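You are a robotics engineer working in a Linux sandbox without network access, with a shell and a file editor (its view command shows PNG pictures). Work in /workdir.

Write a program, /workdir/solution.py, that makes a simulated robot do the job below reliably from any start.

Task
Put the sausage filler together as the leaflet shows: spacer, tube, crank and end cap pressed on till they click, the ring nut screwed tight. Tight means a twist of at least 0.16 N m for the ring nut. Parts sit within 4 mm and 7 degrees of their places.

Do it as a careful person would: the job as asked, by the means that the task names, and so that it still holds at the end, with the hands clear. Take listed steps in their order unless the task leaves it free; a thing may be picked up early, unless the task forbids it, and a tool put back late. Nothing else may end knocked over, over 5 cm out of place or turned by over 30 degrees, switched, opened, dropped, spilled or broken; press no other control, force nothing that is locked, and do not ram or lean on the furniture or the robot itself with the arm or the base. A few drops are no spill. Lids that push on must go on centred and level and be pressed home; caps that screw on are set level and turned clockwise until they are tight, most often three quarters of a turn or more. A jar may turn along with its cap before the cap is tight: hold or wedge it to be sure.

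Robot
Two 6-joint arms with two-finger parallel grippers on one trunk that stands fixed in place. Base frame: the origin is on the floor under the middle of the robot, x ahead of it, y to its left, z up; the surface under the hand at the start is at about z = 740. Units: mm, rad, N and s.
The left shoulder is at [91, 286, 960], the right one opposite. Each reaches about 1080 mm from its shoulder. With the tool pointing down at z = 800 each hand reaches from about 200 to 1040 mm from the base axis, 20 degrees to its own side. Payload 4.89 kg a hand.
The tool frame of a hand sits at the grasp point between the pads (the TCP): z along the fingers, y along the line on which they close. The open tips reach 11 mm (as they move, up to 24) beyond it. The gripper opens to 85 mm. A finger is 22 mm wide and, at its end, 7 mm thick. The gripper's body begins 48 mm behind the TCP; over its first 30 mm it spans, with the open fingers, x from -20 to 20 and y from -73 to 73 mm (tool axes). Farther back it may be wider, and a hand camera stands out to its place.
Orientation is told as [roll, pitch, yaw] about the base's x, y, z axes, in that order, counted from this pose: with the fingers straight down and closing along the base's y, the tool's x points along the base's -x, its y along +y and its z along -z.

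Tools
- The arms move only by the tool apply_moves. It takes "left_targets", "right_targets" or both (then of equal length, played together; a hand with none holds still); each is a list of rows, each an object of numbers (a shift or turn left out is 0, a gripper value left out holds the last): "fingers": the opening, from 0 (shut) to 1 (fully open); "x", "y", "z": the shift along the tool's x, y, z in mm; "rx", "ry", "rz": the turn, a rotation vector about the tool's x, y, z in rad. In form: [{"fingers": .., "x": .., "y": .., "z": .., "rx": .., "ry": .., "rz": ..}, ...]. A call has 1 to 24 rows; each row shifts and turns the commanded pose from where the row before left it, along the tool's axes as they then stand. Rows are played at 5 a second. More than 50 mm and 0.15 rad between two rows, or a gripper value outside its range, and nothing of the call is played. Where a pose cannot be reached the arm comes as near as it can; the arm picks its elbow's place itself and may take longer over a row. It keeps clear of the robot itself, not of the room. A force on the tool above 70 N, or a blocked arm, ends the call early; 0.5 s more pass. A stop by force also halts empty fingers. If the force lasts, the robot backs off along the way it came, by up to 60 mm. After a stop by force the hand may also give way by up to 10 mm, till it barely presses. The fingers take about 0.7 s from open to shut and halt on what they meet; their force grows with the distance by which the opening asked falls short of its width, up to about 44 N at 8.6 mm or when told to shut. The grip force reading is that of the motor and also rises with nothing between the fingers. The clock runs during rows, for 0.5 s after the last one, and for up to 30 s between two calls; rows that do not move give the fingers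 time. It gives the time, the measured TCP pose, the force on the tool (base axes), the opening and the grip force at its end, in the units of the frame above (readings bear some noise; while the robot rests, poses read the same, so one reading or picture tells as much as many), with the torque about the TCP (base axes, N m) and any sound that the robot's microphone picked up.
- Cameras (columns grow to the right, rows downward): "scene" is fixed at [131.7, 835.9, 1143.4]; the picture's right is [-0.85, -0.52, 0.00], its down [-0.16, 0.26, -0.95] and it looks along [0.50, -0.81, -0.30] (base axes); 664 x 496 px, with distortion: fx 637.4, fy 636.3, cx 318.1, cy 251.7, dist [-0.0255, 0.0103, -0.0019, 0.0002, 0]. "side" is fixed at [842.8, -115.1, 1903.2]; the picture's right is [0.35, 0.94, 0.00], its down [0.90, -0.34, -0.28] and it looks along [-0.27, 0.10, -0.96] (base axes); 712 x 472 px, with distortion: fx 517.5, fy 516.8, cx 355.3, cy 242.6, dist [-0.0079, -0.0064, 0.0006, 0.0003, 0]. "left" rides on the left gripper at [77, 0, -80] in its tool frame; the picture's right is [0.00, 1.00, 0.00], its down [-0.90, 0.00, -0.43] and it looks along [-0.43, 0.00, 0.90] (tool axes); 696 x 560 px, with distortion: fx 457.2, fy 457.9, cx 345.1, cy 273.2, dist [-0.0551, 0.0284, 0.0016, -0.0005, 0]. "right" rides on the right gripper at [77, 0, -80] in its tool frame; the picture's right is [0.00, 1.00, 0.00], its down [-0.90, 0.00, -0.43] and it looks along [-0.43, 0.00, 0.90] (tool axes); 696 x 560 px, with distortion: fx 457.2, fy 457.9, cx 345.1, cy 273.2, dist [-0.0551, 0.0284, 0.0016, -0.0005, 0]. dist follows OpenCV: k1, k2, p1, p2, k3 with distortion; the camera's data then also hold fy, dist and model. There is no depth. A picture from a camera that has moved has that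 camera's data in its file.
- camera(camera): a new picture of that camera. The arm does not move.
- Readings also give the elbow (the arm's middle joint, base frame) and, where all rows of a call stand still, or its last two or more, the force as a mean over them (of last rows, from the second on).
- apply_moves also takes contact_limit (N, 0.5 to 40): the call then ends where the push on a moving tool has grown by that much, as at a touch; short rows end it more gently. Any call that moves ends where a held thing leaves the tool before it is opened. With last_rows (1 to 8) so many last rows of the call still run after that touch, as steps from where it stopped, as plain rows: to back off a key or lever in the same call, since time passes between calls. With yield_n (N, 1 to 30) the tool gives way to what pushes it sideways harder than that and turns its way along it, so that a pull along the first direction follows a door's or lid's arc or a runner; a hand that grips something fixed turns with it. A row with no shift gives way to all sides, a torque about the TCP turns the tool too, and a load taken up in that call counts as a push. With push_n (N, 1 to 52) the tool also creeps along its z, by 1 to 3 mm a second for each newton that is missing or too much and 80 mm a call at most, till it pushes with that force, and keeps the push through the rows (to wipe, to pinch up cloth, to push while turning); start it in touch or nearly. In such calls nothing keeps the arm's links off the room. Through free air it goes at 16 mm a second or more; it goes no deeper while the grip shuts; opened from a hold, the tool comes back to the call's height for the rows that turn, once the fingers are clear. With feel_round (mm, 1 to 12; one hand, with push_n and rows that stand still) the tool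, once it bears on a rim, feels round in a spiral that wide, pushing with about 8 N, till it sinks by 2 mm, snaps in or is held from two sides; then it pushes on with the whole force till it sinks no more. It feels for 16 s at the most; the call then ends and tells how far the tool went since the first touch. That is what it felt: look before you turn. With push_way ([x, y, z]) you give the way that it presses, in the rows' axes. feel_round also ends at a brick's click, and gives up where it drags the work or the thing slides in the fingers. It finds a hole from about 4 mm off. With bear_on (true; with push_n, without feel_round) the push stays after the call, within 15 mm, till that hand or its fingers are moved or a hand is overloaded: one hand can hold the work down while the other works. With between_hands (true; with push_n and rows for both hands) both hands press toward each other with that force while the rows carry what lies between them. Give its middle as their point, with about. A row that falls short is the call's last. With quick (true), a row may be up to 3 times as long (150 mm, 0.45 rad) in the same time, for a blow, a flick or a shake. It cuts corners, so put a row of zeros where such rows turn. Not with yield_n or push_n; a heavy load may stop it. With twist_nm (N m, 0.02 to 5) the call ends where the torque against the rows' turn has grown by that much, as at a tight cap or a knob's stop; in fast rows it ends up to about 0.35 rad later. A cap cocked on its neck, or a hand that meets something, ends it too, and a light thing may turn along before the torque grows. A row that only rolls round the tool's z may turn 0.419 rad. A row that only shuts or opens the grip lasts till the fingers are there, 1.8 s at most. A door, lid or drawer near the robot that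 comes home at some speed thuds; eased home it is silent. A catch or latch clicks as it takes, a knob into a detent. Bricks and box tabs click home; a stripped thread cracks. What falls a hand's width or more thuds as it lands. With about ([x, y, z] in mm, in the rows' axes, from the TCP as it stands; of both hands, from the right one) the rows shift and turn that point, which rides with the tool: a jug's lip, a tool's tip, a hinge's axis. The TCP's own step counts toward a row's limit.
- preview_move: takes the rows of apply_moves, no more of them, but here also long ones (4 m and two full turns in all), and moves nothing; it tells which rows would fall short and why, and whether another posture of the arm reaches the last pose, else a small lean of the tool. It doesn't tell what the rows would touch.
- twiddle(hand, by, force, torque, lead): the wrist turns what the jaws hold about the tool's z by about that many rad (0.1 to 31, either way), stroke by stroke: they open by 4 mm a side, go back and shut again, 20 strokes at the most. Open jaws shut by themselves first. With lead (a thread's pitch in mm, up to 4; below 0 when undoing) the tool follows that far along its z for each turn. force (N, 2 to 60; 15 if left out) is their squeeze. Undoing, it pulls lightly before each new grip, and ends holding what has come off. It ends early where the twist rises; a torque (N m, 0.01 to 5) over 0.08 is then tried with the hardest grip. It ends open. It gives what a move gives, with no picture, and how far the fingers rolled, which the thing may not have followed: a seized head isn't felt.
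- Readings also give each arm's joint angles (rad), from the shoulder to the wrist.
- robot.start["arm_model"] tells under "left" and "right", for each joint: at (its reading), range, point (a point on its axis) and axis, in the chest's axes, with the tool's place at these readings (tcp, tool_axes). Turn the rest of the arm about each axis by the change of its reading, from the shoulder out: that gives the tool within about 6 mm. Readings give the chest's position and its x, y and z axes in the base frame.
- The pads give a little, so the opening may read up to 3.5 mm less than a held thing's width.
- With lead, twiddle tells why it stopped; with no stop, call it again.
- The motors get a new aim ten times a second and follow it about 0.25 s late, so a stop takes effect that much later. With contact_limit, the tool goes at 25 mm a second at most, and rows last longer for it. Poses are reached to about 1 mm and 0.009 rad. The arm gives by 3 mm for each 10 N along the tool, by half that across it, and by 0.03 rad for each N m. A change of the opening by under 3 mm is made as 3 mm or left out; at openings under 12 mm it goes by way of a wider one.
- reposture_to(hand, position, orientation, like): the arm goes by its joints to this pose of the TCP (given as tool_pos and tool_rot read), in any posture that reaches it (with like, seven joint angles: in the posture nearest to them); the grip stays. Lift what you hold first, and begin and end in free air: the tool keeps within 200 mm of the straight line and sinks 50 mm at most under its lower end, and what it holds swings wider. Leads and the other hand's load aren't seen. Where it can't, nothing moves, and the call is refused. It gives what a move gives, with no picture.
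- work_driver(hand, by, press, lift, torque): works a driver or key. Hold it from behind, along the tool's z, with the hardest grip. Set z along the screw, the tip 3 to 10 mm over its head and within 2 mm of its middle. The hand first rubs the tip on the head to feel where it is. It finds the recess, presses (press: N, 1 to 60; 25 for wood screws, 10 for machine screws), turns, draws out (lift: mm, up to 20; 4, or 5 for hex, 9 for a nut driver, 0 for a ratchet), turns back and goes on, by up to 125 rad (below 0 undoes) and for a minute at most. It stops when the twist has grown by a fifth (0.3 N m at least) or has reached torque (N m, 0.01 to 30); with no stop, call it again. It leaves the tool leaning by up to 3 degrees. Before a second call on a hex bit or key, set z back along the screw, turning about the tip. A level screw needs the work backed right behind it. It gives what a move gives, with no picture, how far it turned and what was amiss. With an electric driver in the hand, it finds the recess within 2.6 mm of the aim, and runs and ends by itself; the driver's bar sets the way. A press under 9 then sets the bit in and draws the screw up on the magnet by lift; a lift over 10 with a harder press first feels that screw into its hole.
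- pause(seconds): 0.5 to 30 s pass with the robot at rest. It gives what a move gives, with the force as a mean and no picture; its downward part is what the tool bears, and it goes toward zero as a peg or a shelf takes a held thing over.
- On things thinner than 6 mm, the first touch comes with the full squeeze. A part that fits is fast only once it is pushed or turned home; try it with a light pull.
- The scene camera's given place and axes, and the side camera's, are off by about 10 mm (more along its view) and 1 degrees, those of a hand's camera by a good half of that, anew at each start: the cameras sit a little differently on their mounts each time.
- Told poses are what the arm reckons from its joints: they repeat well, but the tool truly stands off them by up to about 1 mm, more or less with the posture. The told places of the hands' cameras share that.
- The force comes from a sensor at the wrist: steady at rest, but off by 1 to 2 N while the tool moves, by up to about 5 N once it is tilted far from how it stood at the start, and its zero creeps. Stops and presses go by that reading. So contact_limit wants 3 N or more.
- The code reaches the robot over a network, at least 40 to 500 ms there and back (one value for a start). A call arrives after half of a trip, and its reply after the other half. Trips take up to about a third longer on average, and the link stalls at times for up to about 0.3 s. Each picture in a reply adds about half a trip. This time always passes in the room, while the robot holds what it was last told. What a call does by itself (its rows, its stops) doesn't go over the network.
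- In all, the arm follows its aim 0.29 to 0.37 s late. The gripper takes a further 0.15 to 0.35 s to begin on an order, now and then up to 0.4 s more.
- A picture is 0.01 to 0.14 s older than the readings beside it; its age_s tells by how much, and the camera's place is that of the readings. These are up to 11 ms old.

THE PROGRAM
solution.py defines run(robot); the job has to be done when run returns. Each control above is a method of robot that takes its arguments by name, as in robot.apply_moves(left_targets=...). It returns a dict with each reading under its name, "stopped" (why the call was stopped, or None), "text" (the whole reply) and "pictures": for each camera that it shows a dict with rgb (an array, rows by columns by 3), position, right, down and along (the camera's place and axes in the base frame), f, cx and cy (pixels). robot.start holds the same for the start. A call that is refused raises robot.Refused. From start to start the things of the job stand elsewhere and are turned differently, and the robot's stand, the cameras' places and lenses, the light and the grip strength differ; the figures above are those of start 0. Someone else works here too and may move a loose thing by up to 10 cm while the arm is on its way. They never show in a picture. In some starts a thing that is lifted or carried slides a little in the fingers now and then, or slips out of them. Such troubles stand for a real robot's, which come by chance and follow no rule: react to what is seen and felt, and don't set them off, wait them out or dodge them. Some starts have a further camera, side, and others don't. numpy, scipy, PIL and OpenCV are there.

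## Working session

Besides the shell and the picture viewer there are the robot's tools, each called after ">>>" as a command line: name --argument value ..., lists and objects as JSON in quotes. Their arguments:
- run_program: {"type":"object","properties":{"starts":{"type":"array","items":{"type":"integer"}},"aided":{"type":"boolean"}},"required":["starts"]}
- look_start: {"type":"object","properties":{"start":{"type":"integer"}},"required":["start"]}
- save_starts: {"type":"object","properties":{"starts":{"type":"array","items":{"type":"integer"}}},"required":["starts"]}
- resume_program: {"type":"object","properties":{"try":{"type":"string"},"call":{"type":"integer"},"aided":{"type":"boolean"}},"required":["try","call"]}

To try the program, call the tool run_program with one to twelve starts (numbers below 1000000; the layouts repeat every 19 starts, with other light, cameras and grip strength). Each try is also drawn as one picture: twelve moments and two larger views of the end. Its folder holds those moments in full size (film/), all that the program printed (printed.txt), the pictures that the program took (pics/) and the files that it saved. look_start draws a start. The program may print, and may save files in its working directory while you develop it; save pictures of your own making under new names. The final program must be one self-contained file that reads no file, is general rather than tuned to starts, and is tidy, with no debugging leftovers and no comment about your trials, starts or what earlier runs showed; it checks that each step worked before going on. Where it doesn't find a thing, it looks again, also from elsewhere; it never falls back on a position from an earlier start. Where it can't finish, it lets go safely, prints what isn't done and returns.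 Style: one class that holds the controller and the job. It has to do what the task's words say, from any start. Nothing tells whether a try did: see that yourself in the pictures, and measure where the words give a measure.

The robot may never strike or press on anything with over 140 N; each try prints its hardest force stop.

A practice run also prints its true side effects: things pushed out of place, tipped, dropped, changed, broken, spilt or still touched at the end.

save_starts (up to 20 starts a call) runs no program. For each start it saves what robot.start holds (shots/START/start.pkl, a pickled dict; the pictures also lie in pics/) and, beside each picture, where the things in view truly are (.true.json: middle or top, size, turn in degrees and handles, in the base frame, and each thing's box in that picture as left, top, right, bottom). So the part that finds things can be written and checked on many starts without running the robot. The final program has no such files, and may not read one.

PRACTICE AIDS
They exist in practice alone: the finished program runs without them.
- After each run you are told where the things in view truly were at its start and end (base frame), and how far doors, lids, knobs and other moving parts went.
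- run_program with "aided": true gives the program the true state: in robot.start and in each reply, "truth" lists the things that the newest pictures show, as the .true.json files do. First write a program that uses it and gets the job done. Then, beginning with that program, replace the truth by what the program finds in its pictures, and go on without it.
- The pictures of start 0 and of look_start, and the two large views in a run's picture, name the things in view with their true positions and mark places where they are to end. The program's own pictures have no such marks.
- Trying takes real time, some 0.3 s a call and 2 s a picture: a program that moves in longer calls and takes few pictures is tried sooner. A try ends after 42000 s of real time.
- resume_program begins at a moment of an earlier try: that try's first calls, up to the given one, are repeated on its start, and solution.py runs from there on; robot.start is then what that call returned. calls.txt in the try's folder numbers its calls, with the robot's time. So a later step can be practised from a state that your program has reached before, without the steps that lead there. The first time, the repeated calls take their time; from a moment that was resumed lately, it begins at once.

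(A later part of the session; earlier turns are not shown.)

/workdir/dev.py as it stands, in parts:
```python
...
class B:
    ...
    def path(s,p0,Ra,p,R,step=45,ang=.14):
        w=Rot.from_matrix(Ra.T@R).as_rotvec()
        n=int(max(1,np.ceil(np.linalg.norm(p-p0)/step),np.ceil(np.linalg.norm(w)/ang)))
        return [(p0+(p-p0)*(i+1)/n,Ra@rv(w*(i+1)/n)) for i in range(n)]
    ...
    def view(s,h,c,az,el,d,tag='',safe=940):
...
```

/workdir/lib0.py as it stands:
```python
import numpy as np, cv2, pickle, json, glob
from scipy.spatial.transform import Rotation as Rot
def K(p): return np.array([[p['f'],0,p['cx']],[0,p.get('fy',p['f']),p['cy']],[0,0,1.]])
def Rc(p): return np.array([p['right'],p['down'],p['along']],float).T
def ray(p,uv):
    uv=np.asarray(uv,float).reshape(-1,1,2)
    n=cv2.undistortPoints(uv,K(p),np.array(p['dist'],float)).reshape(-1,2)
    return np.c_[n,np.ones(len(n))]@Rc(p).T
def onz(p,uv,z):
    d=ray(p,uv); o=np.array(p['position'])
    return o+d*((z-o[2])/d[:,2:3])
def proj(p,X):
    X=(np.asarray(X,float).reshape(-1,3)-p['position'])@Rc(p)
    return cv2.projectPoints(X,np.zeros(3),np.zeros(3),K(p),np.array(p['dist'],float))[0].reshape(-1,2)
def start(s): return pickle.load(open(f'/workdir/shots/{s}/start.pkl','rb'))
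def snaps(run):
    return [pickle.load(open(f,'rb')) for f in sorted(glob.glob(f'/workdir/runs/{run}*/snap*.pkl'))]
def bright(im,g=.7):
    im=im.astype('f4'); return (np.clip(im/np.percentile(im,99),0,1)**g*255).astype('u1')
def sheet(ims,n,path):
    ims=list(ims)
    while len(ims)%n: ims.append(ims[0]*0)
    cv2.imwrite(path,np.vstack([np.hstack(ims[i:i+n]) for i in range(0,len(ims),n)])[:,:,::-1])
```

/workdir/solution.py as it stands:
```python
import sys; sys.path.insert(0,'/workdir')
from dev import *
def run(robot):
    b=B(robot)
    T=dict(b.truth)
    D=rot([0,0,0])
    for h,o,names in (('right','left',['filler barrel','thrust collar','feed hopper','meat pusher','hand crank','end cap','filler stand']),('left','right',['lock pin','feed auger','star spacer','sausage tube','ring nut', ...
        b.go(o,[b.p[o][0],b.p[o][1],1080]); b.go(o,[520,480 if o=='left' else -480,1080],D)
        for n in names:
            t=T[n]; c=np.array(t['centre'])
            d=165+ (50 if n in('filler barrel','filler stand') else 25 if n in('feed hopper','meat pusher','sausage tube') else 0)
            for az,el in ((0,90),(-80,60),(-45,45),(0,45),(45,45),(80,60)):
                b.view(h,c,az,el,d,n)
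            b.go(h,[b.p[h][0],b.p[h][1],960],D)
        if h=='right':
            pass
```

View /workdir/tmp/s_barrel.png

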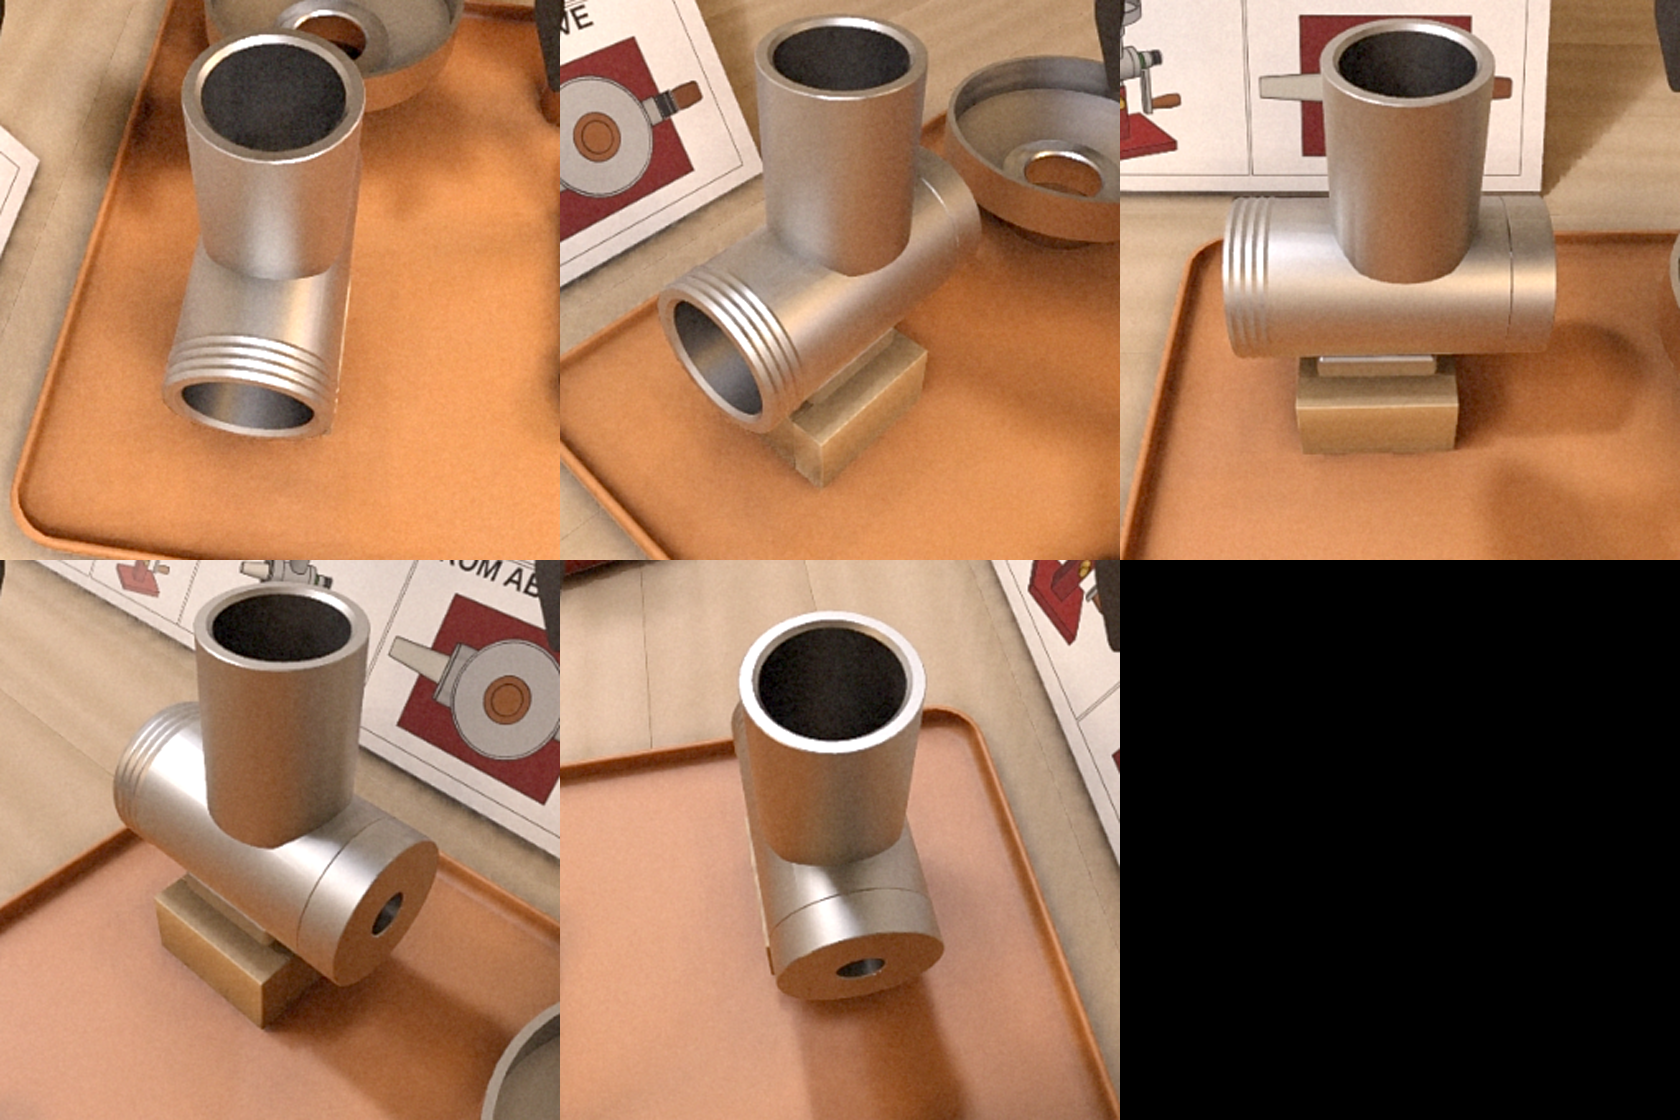

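View /workdir/tmp/s_stand.png

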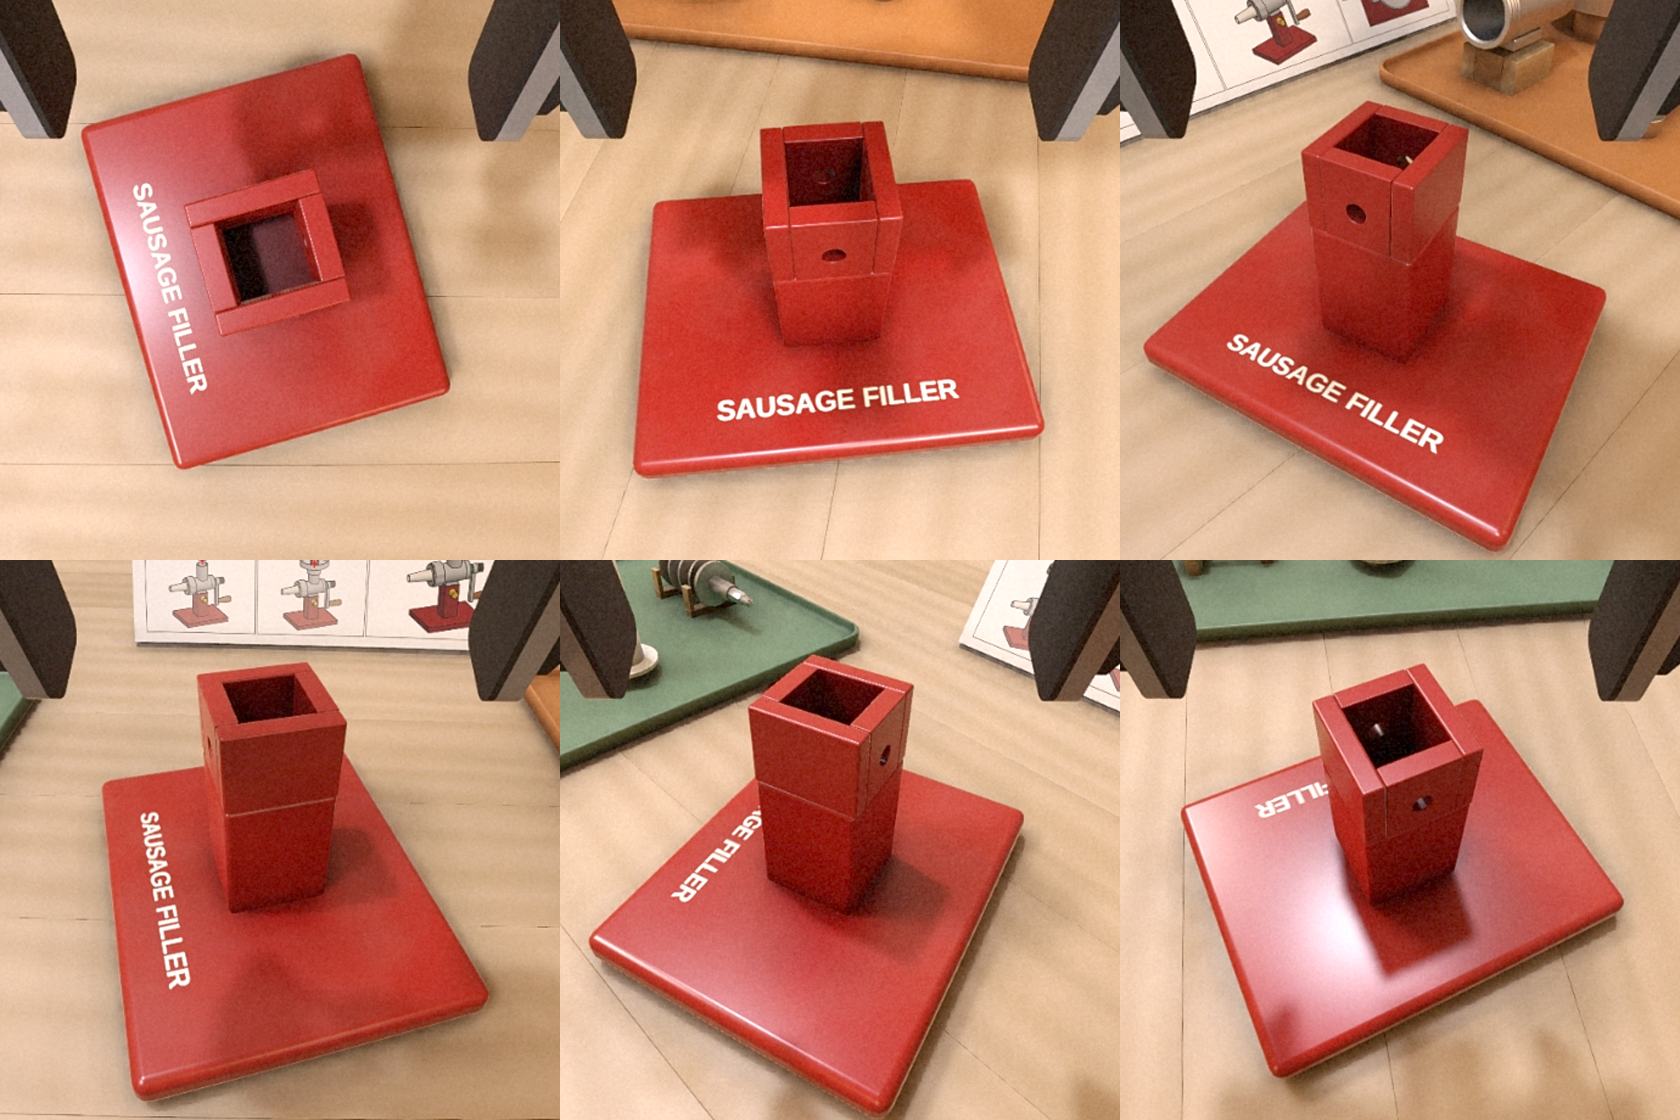

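View /workdir/tmp/s_auger.png

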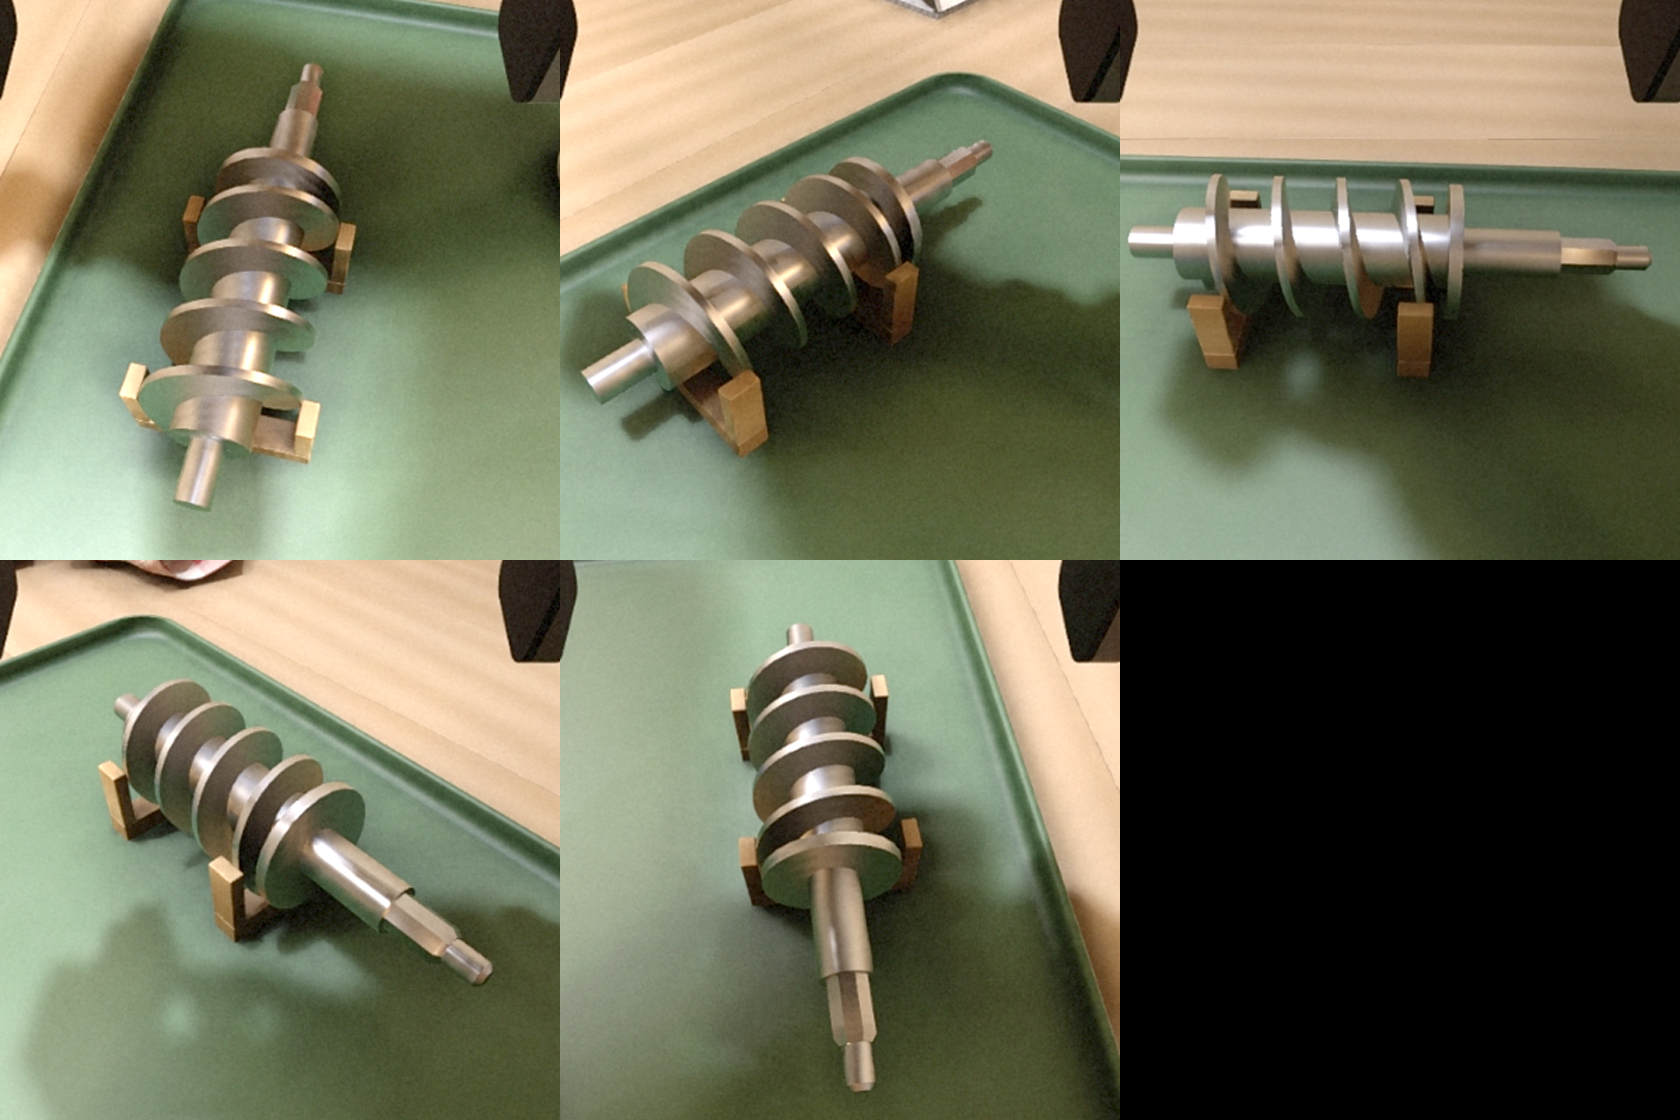

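View /workdir/tmp/s_crank.png

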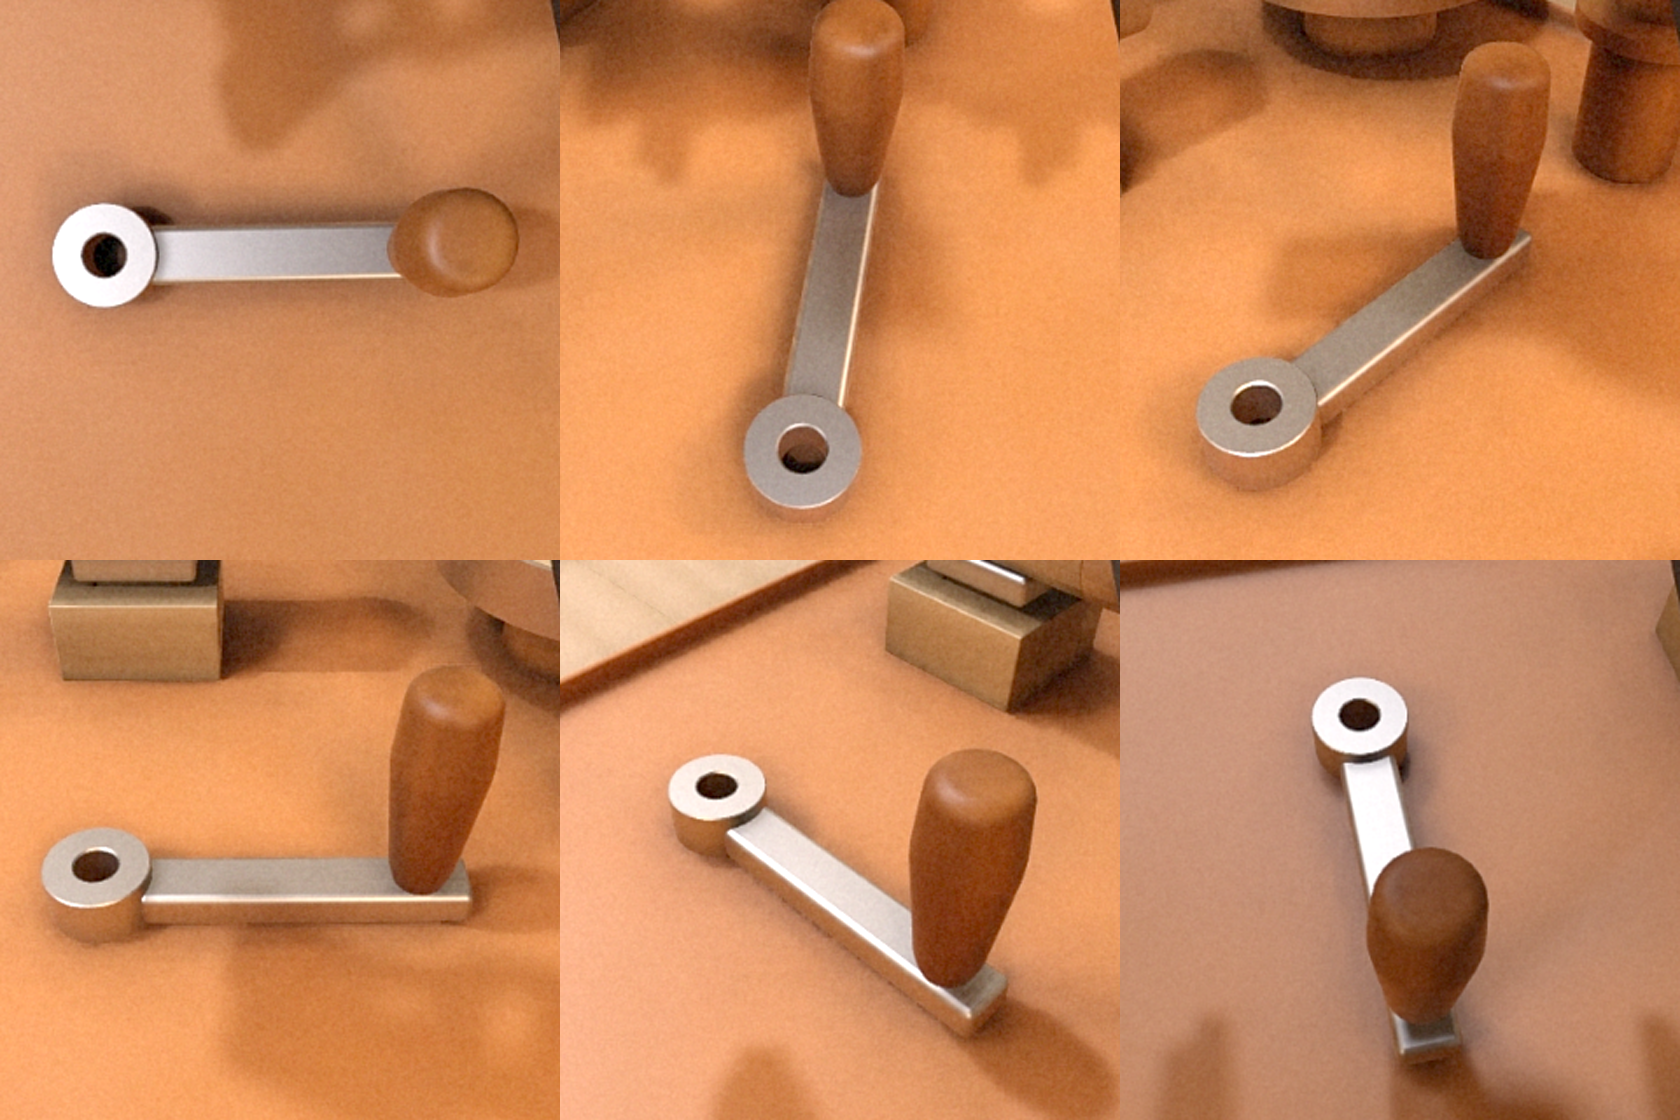

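```bash
cd /workdir; python3 -c "
from lib0 import *
S=snaps('004')
import collections
G=collections.defaultdict(list)
for d in S: G[d['tag']].append(d['pictures'][d['cam']])
ims=[]
for n in ['lock pin','star spacer','sausage tube','ring nut','thrust collar','end cap','feed hopper','meat pusher']:
    ps=G[n]
    r={'feed hopper':160,'meat pusher':130,'sausage tube':110,'lock pin':120,'ring nut':110,'star spacer':85}.get(n,60)
    ims+=[cv2.resize(bright(p['rgb'][273-r:273+r,345-r:345+r][::-1,::-1]),(400,400),interpolation=cv2.INTER_CUBIC) for p in (ps[0],ps[2] if n=='lock pin' else ps[3])]
sheet(ims,4,'tmp/a.png')
"
```

```text
(no output)
```

View /workdir/tmp/a.png

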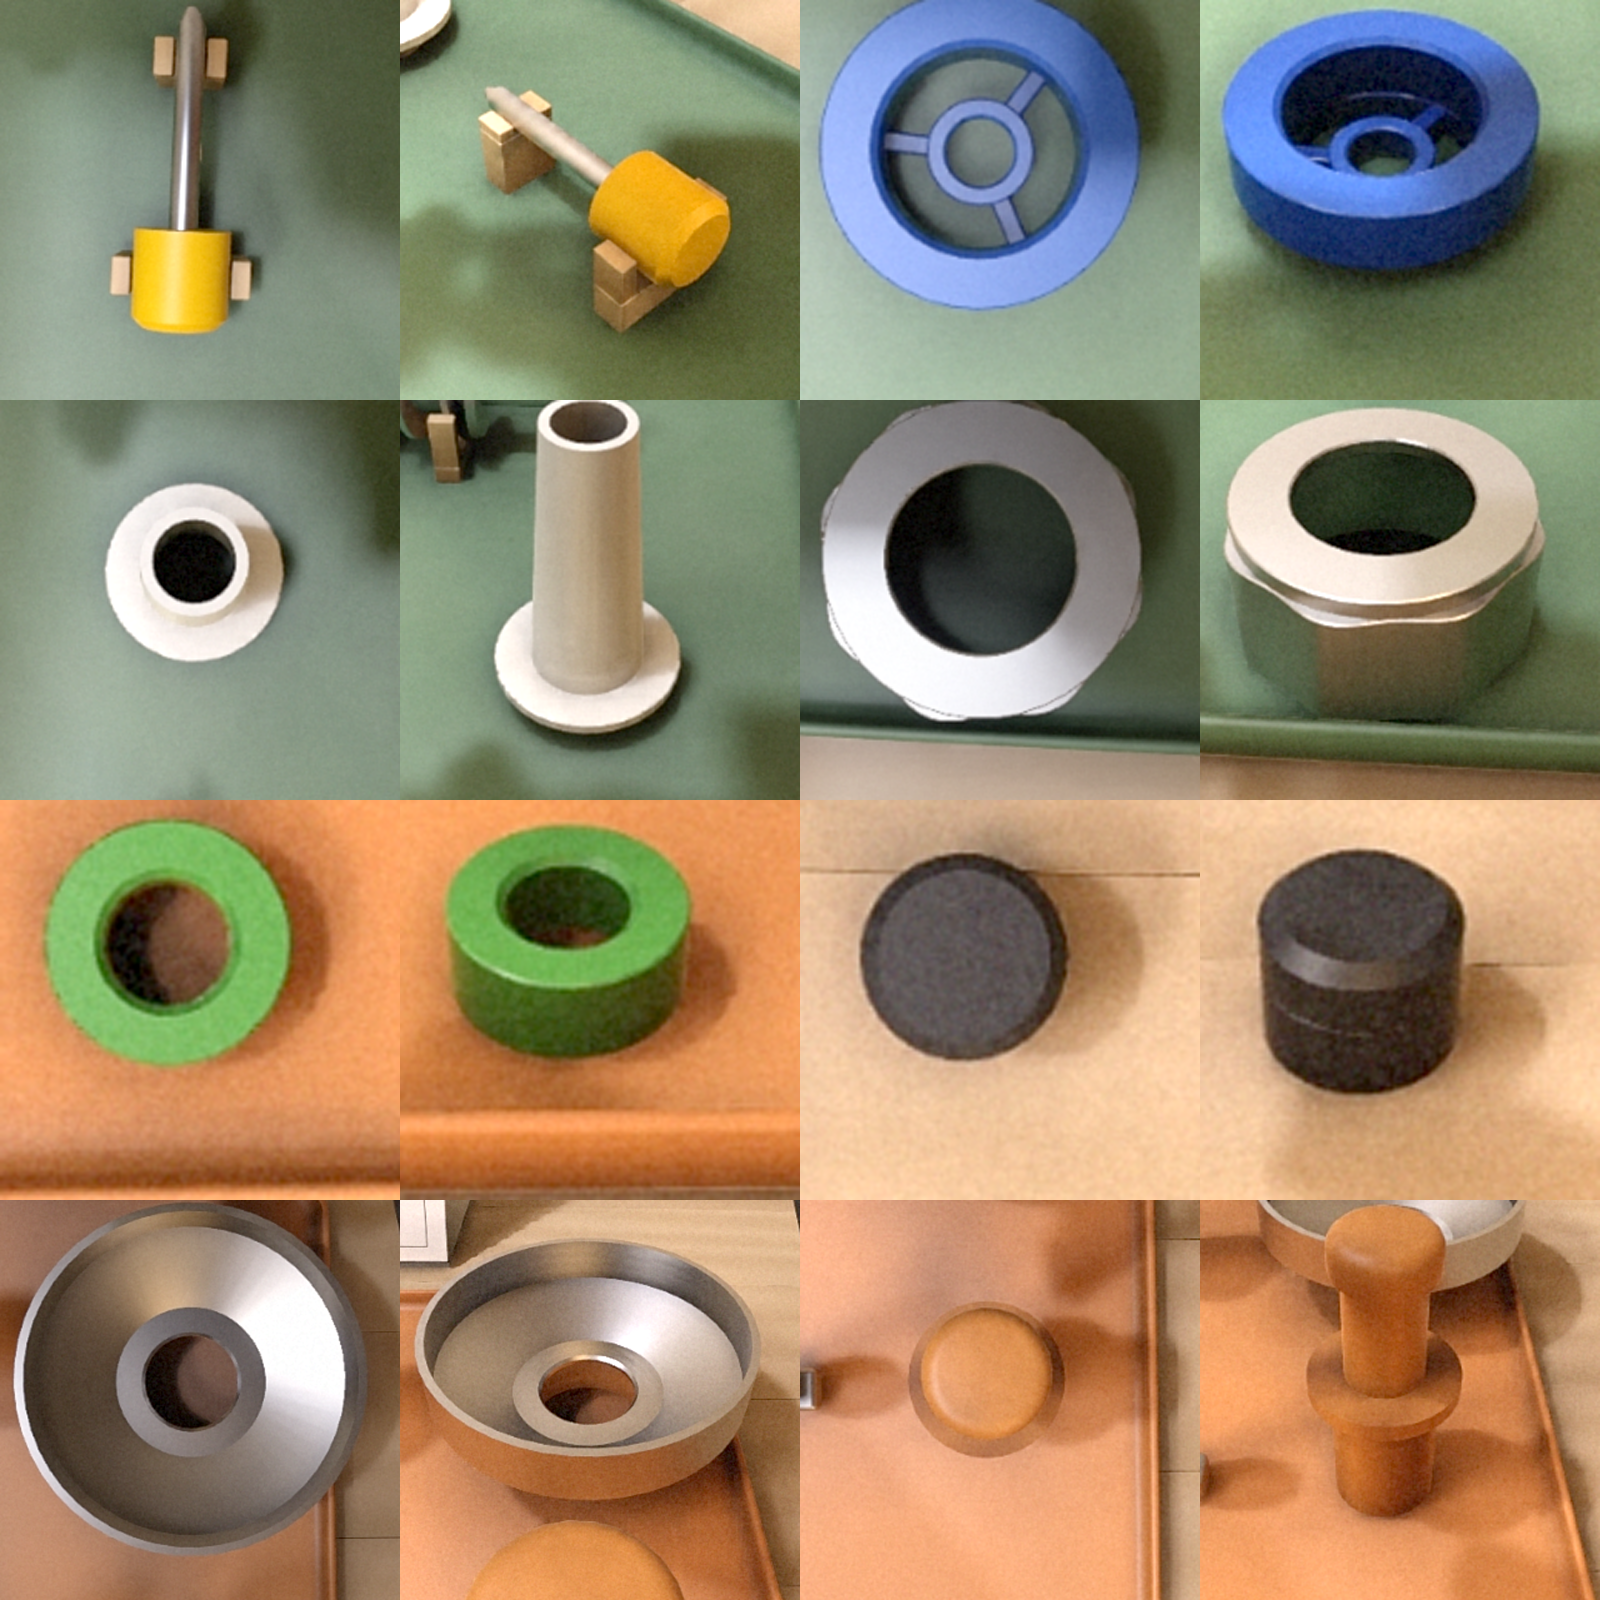

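```bash
cd /workdir
cat > vis.py <<'EOF'
from types import SimpleNamespace as Data

import cv2
import numpy as np
from scipy.spatial.transform import Rotation

EX, EY, EZ = np.eye(3)


# ---------------------------------------------------------------- poses (4 x 4, mm)

def unit(v):
    v = np.asarray(v, float)
    return v / np.linalg.norm(v, axis=-1, keepdims=True)


def pose(place=(0, 0, 0), axes=np.eye(3)):
    T = np.eye(4)
    T[:3, :3], T[:3, 3] = axes, place
    return T


def shift(x=0, y=0, z=0):
    return pose((x, y, z))


def turn(axis, degrees):
    return pose(axes=cv2.Rodrigues(np.radians(degrees) * unit(axis))[0])


def twist(v):
    """The pose for a shift and a rotation vector."""
    return pose(v[:3], cv2.Rodrigues(np.array(v[3:], float))[0])


def untwist(T):
    return np.r_[T[:3, 3], Rotation.from_matrix(T[:3, :3]).as_rotvec()]


def inv(T):
    return pose(-T[:3, :3].T @ T[:3, 3], T[:3, :3].T)


def moved(T, points):
    return np.asarray(points, float) @ T[:3, :3].T + T[:3, 3]


def frame(z, y, place=(0, 0, 0)):
    """The pose with this z axis and with its y axis as near as can be to y."""
    z = unit(z)
    x = unit(np.cross(y, z))
    return pose(place, np.c_[x, np.cross(z, x), z])


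# ---------------------------------------------------------------- solids

def lathe(outline, at=np.eye(4), soft=()):
    """A turned solid round the z of `at`; soft corners of its (r, z) outline show no edge."""
    a = np.array(outline, float)
    b = np.roll(a, -1, 0)
    normals = unit((b - a)[:, ::-1] * (1, -1))
    normals *= np.sign(np.sum(a[:, 0] * b[:, 1] - a[:, 1] * b[:, 0]))
    return Data(round=True, a=a, b=b, normals=normals, at=at, back=inv(at), soft=soft)


def block(x, y, z, at=np.eye(4)):
    lo, hi = np.array([x, y, z], float).T
    return Data(round=False, lo=lo, hi=hi, at=at, back=inv(at))


def line_samples(p, q, step):
    n = int(np.linalg.norm(q - p) / step + 0.637)
    s = (np.arange(n)[:, None] + 0.5) / max(n, 1)
    return p + s * (q - p), np.tile(unit(q - p), (n, 1))


def solid_edges(solid, eye, step):
    """Points and tangents on the edges and outlines of a solid, for an eye at this place."""
    eye = moved(solid.back, eye)
    runs = []
    if solid.round:
        far, bearing = np.hypot(*eye[:2]), np.arctan2(eye[1], eye[0])
        for i, ((r, z), (r2, z2), (nr, nz)) in enumerate(zip(solid.a, solid.b, solid.normals)):
            if r > 0:
                n = max(12, int(2 * np.pi * r / step + 0.637))
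                t = np.arange(n) * 2 * np.pi / n
                if i in solid.soft:
                    sides = [m[0] * (far * np.cos(t - bearing) - r) + m[1] * (eye[2] - z)
                             for m in solid.normals[[i - 1, i]]]
                    t = t[sides[0] * sides[1] < 0]
                runs.append((np.c_[r * np.cos(t), r * np.sin(t), z + 0 * t],
                             np.c_[-np.sin(t), np.cos(t), 0 * t]))
            if nr > 0.05:
                cosine = (r * nr - nz * (eye[2] - z)) / (nr * max(far, 1e-6))
                for side in (-1, 1) if abs(cosine) < 1 else ():
                    t = bearing + side * np.arccos(cosine)
                    out = np.array([np.cos(t), np.sin(t), 0])
                    runs.append(line_samples(r * out + z * EZ, r2 * out + z2 * EZ, step))
    else:
        for axis in range(3):
            for high in ((0, 0), (0, 1), (1, 0), (1, 1)):
                p, q = (np.where(np.insert(high, axis, end), solid.hi, solid.lo) for end in (0, 1))
                runs.append(line_samples(p, q, step))
    points, tangents = (np.vstack(part) for part in zip(*runs))
    return moved(solid.at, points), tangents @ solid.at[:3, :3].T


def hidden_by(solid, points, eye):
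    """Which of the points the solid hides from the eye."""
    p = moved(solid.back, points)
    d = unit(moved(solid.back, eye) - p) + 1e-12
    if not solid.round:
        t = np.sort([(solid.lo + 0.02 - p) / d, (solid.hi - 0.02 - p) / d], 0)
        return t[1].min(1) > np.maximum(t[0].max(1), 0.3)
    nr, nz = solid.normals.T
    offset = np.sum(solid.normals * solid.a, 1) - nz * p[:, 2:]
    slope = -nz * d[:, 2:]
    a = nr ** 2 * np.sum(d[:, :2] ** 2, 1)[:, None] - slope ** 2 + 1e-14
    b = nr ** 2 * np.sum(d[:, :2] * p[:, :2], 1)[:, None] - slope * offset
    c = nr ** 2 * np.sum(p[:, :2] ** 2, 1)[:, None] - offset ** 2
    square = np.where(nr == 0, 0, b * b - a * c)
    lo, hi = np.minimum(solid.a, solid.b) - 1e-3, np.maximum(solid.a, solid.b) + 1e-3
    hidden = np.zeros(len(p), bool)
    for sign in (-1, 1):
        t = (-b + sign * np.sqrt(np.abs(square))) / a
        r = np.hypot(p[:, :1] + t * d[:, :1], p[:, 1:2] + t * d[:, 1:2])
        z = p[:, 2:] + t * d[:, 2:]
        hidden |= np.any((square >= 0) & (t > 0.3) & (r >= lo[:, 0]) & (r <= hi[:, 0])
                         & (z >= lo[:, 1]) & (z <= hi[:, 1]), 1)
    return hidden


# ---------------------------------------------------------------- pictures

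def make_view(picture, mount=np.eye(4)):
    told = pose(picture["position"], Rotation.from_matrix(
        np.array([picture[k] for k in ("right", "down", "along")]).T).as_matrix())
    rgb = np.asarray(picture["rgb"], np.float32)
    return Data(told=told, eye=told @ mount, rgb=rgb,
                image=cv2.GaussianBlur(rgb * (150 / np.percentile(rgb, 90)), (0, 0), 0.7),
                f=np.array([picture["f"], picture["fy"]]), dist=np.array(picture["dist"], float),
                centre=np.array([picture["cx"], picture["cy"]]), size=np.array(rgb.shape[1::-1]))


def to_pixels(view, points):
    """Pixels of points that are given in the camera's frame."""
    z = np.maximum(points[..., 2], 1.0)
    x, y = np.clip(points[..., 0] / z, -1.5, 1.5), np.clip(points[..., 1] / z, -1.5, 1.5)
    k1, k2, p1, p2, _ = view.dist
    r2 = x * x + y * y
    gain = 1 + r2 * (k1 + k2 * r2)
    return np.stack([x * gain + 2 * p1 * x * y + p2 * (r2 + 2 * x * x),
                     y * gain + 2 * p2 * x * y + p1 * (r2 + 2 * y * y)], -1) * view.f + view.centre


def project(view, points):
    return to_pixels(view, moved(inv(view.eye), points))


def sample(image, pixels):
    pixels = pixels.astype(np.float32)
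    return cv2.remap(image, pixels[..., 0], pixels[..., 1], cv2.INTER_LINEAR, borderMode=cv2.BORDER_REPLICATE)
EOF
cat > tmp/t1.py <<'EOF'
import sys; sys.path.insert(0,'/workdir')
from lib0 import snaps, sheet, bright
from vis import *
import pickle
from scipy.optimize import least_squares
S=snaps('004')
# rough mounts from SIFT bundle adjustment over neighbouring pictures
sift=cv2.SIFT_create(4000,contrastThreshold=0.01)
M={}
for h in('left','right'):
    V=[make_view(d['pictures'][h]) for d in S if d['cam']==h]
    F=[]
    for v in V:
        # rectify on the tray plane
        o=v.eye[:3,3]; a=v.eye[:3,2]; c=o+a*(742-o[2])/a[2]
        X,Y=np.meshgrid(np.arange(-250,250,.5)+c[0],np.arange(250,-250,-.5)+c[1])
        P=np.dstack([X,Y,0*X+742]); uv=project(v,P)
        g=cv2.cvtColor(np.clip(sample(v.image,uv),0,255).astype('u1'),cv2.COLOR_RGB2GRAY)
        m=((uv>8)&(uv<v.size-8)).all(2)&~((uv[...,1]>330)&(abs(uv[...,0]-345)>140))
        k,dsc=sift.detectAndCompute(g,m.astype('u1'))
        xy=np.array([q.pt for q in k]); F.append((sample(uv.astype('f4'),xy[None])[0],np.c_[xy[:,0]*.5-250+c[0],250-xy[:,1]*.5+c[1]],dsc))
    pairs=[]
    for i in range(len(V)):
        for j in range(i):
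            ms=[a for a,b in cv2.BFMatcher().knnMatch(F[i][2],F[j][2],k=2) if a.distance<.7*b.distance and np.linalg.norm(F[i][1][a.queryIdx]-F[j][1][a.trainIdx])<40]
            if len(ms)>5: pairs.append((i,j,F[i][0][[a.queryIdx for a in ms]],F[j][0][[a.trainIdx for a in ms]]))
    def rays(v,uv):
        Km=np.array([[v.f[0],0,v.centre[0]],[0,v.f[1],v.centre[1]],[0,0,1]])
        n=cv2.undistortPoints(uv.reshape(-1,1,2).astype(float),Km,v.dist).reshape(-1,2); return unit(np.c_[n,np.ones(len(n))])
    pairs=[(i,j,rays(V[i],a),rays(V[j],b)) for i,j,a,b in pairs]
    def res(x):
        T=twist(x); out=[]
        for i,j,a,b in pairs:
            A=V[i].told@T; Bm=V[j].told@T
            n=np.cross(a@A[:3,:3].T,b@Bm[:3,:3].T); out.append(unit(n)@(A[:3,3]-Bm[:3,3]))
        return np.concatenate(out)
    x=np.zeros(6)
    for sc in (3,1,.4):
        r=least_squares(res,x,loss='cauchy',f_scale=sc,x_scale=[1,1,1,.01,.01,.01]); x=r.x
    print(h,len(pairs),len(r.fun),x[:3].round(2),np.degrees(x[3:]).round(2),np.median(abs(r.fun)))
    M[h]=twist(x)
pickle.dump(M,open('/workdir/tmp/mount8.pkl','wb'))
EOF
time python3 tmp/t1.py
```

```text
left 42 759 [-4.01 -6.9   6.9 ] [ 0.14 -0.03  0.09] 0.21534631103405893
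right 92 1677 [-0.22 -6.13 -1.57] [-0.09 -0.59 -0.22] 0.2831546370982823
real	0m17.211s
user	0m19.840s
sys	0m1.805s
```

```bash
cd /workdir; cat >> vis.py <<'EOF'


def edges(solids, T, view, step=2.0, screens=()):
    """Edge points and tangents (in the part's frame) that the view shows of a part at pose T."""
    eye = moved(inv(T), view.eye[:3, 3])
    points, tangents = (np.vstack(part) for part in zip(*(solid_edges(s, eye, step) for s in solids)))
    pixels = project(view, moved(T, points))
    keep = np.all((pixels > 4) & (pixels < view.size - 5), 1)
    for shapes, place in [(solids, T), *screens]:
        local, origin = moved(inv(place) @ T, points), moved(inv(place), view.eye[:3, 3])
        for solid in shapes:
            keep[keep] = ~hidden_by(solid, local[keep], origin)
    return points[keep], tangents[keep]


def pixel_normals(view, points, tangents):
    """Pixels of edge points (base frame), the edges' normals there, and how little each is foreshortened."""
    pixels = project(view, points)
    along = project(view, points + 0.1 * tangents) - pixels
    length = np.linalg.norm(along, axis=1) + 1e-9
    full = 0.1 * view.f[0] / np.linalg.norm(points - view.eye[:3, 3], axis=1)
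    return pixels, along[:, ::-1] * (1, -1) / length[:, None], np.minimum(length / full, 1)


def find_edges(view, pixels, normals, reach):
    """For each point the offset (px) along its normal to the likeliest edge, and that edge's clearness (0 to 1)."""
    offsets = np.arange(-np.ceil(reach) - 2, np.ceil(reach) + 2.1, 0.5)
    line = pixels[:, None] + offsets[:, None] * normals[:, None]
    side = (normals[:, ::-1] * (1, -1))[:, None]
    profile = sum(sample(view.image, line + k * side) for k in (-1.5, 0, 1.5)) / 3
    slope = np.linalg.norm(profile[:, 2:] - profile[:, :-2], axis=2)
    before, here, after = slope[:, :-2], slope[:, 1:-1], slope[:, 2:]
    level = here / (2.5 + 0.025 * profile[:, 2:-2].mean(2))
    clear = np.where((here >= before) & (here > after), level ** 3 / (1 + level ** 3), 0)
    where = offsets[2:-2] + 0.25 * (before - after) / np.minimum(before - 2 * here + after, -1e-6)
    best = np.argmax(clear * here ** 0.3 * np.exp(-0.5 * (offsets[2:-2] / (0.7 * reach)) ** 2), 1)
    rows = np.arange(len(best))
    return np.clip(where[rows, best], -reach - 2, reach + 2), clear[rows, best]
EOF
cat > shapes0.py <<'EOF'
from vis import *
AX=frame(EX,EY)   # lathe z along part X
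def shapes():
    S={}
    S['stand']=[block((-80,80),(-65,65),(0,12)),block((-20,20),(-18,18),(12,70)),
        block((-21,-13),(-19,19),(70,100)),block((13,21),(-19,19),(70,100)),block((-13,13),(-19,-11),(70,100)),block((-13,13),(11,19),(70,100))]
    # barrel: origin on the bore axis, X toward the closed end
    S['barrel']=[lathe([(18,-44),(23,-44),(23,32),(23,44),(6.5,44),(6.5,32),(18,32)],AX),
        lathe([(15,15),(19,15),(19,68),(16.5,68),(15,66.5)],shift(5,0,0))]
    S['auger']=[lathe([(0,-64),(4,-64),(4,-53),(9,-53),(9,14),(17,14),(17,17),(6,17),(6,42),(4.5,42),(4.5,56),(3,56),(3,64),(0,64)],AX)]
    S['pin']=[lathe([(0,-33),(8,-33),(10,-31),(10,-13),(3,-13),(3,29),(1.5,33),(0,33)],AX)]
    S['spacer']=[lathe([(15,0),(17.5,0),(17.5,6),(22.5,6),(22.5,16),(16,16),(15,15)]),lathe([(4.5,0),(7,0),(7,6),(4.5,6)])]
    S['tube']=[lathe([(11,0),(14,0),(14,6),(22.5,6),(22.5,9),(13.5,9),(10,76),(8,76)])]
    S['nut']=[lathe([(23.5,0),(28,0),(28,30),(17,30),(17,27),(23.5,27)])]
    S['collar']=[lathe([(6.5,0),(13,0),(13,11),(7.5,11),(6.5,10)])]
    S['cap']=[lathe([(0,0),(11,0),(11,16),(9,18),(0,18)])]
    S['hopper']=[lathe([(20,0),(23,0),(23,18),(52,32),(52,48),(49.5,48),(49.5,33),(24,21),(15,21),(15,18),(20,18)])]
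    S['pusher']=[lathe([(0,0),(14,0),(14,42),(21,42),(21,48),(11,48),(11,76),(14,80),(14,87),(11,91),(0,91)],soft=(6,7,8,9))]
    S['crank']=[lathe([(5,0),(12,0),(12,14),(5,14)]),block((11,84),(-6,6),(1,9)),lathe([(0,9),(7,9),(10,40),(9.5,57),(7,60),(0,60)],shift(74,0,0),soft=(2,3,4))]
    return S
EOF
cat > meas.py <<'EOF'
import sys; sys.path.insert(0,'/workdir')
from lib0 import snaps, sheet, bright
from vis import *
import pickle
def overlay(v,items,zoom=3,box=None,size=560):
    """items: (solids,T)"""
    uv=[project(v,moved(T,edges(s,T,v,1.2,[it for it in items if it[0] is not s])[0])) for s,T in items]; uv=np.vstack(uv)
    if box is None:
        c=(uv.max(0)+uv.min(0))/2; r=(uv.max(0)-uv.min(0)).max()/2+12
    else: c,r=np.array(box[:2]),box[2]
    k=size/2/r
    A=np.array([[-k,0,size/2+k*c[0]],[0,-k,size/2+k*c[1]]])
    im=cv2.warpAffine(bright(v.rgb),A,(size,size),flags=cv2.INTER_CUBIC)
    for p in uv@A[:,:2].T+A[:,2]: cv2.circle(im,tuple(np.round(p*16).astype(int)),12,(0,255,255),-1,cv2.LINE_AA,4)
    return im
def survey(run='004',mount='mount8'):
    M=pickle.load(open(f'/workdir/tmp/{mount}.pkl','rb')); G={}; TR={}
    for d in snaps(run):
        v=make_view(d['pictures'][d['cam']],M[d['cam']]); v.hand=d['cam']
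        G.setdefault(d['tag'].split()[-1],[]).append(v)
        for t in d['truth']: TR[t['name'].split()[-1]]=t
    return G,TR
def tpose(n,t):
    c=np.array(t['centre'],float); yaw=t['yaw']
    if n=='barrel': return pose([c[0],c[1],803])@turn(EZ,yaw)
    if n=='auger': return pose(c)@turn(EZ,yaw-90)
    if n=='pin': return pose(c)@turn(EZ,yaw+90)
    T=pose([c[0],c[1],t['foot_top_z'][0]])@turn(EZ,yaw)
    return T@shift(-36) if n=='crank' else T
def fit0(s,T,V,reaches=(8,6,4,3,2,1.5,1.5),sig=(5,5,1,.002,.002,.05)):
    T0=T.copy()
    for reach in reaches:
        H=np.diag(1/np.array(sig)**2.); g=-H@untwist(inv(T0)@T)
        for v in V:
            P,D=edges(s,T,v)
            uv,n,w0=pixel_normals(v,moved(T,P),D@T[:3,:3].T)
            e,c=find_edges(v,uv,n,reach)
            J=np.stack([np.sum((project(v,moved(T@twist(d*1e-3),P))-uv)*n,1)*1e3 for d in np.eye(6)],1)
            w=w0*c/(1+(e/(reach*.6))**2)*.1
            H+=J.T@(J*w[:,None]); g+=J.T@(w*e)
        T=T@twist(np.linalg.solve(H,g))
    return T
EOF
cat > tmp/t2.py <<'EOF'
import sys; sys.path.insert(0,'/workdir')
from meas import *
import shapes0
G,TR=survey(); S=shapes0.shapes(); ims=[]
for a in sys.argv[1:]:
    n,idx=a.split(':')
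    T0=tpose(n,TR[n]); T=fit0(S[n],T0,G[n])
    d=untwist(inv(T0)@T); print(n,d[:3].round(2),np.degrees(d[3:]).round(2))
    ims+=[overlay(G[n][int(i)],[(S[n],T)],size=500) for i in idx]
sheet(ims,4,'tmp/a.png')
EOF
python3 tmp/t2.py stand:01 barrel:24 auger:2 pin:0 crank:03 hopper:3 pusher:3 tube:3 spacer:0
```

```text
stand [-0.49  0.36 -0.54] [0.01 0.11 0.12]
barrel [ 1.01  0.19 -1.44] [-0.03 -0.1  -1.32]
auger [ 0.91  0.13 -1.21] [0.   0.05 0.4 ]
pin [ 0.22 -0.77 -1.25] [-0.    0.03  0.25]
crank [-0.03  0.08 -1.62] [ 0.   -0.07  0.55]
hopper [-0.92  0.97 -0.78] [ 0.   -0.02 -0.01]
pusher [-0.74 -0.58 -0.2 ] [ 0.02 -0.02  0.01]
tube [1.39 0.02 0.31] [0.01 0.01 0.02]
spacer [ 0.47  0.02 -1.41] [-0.03  0.02  0.05]
```

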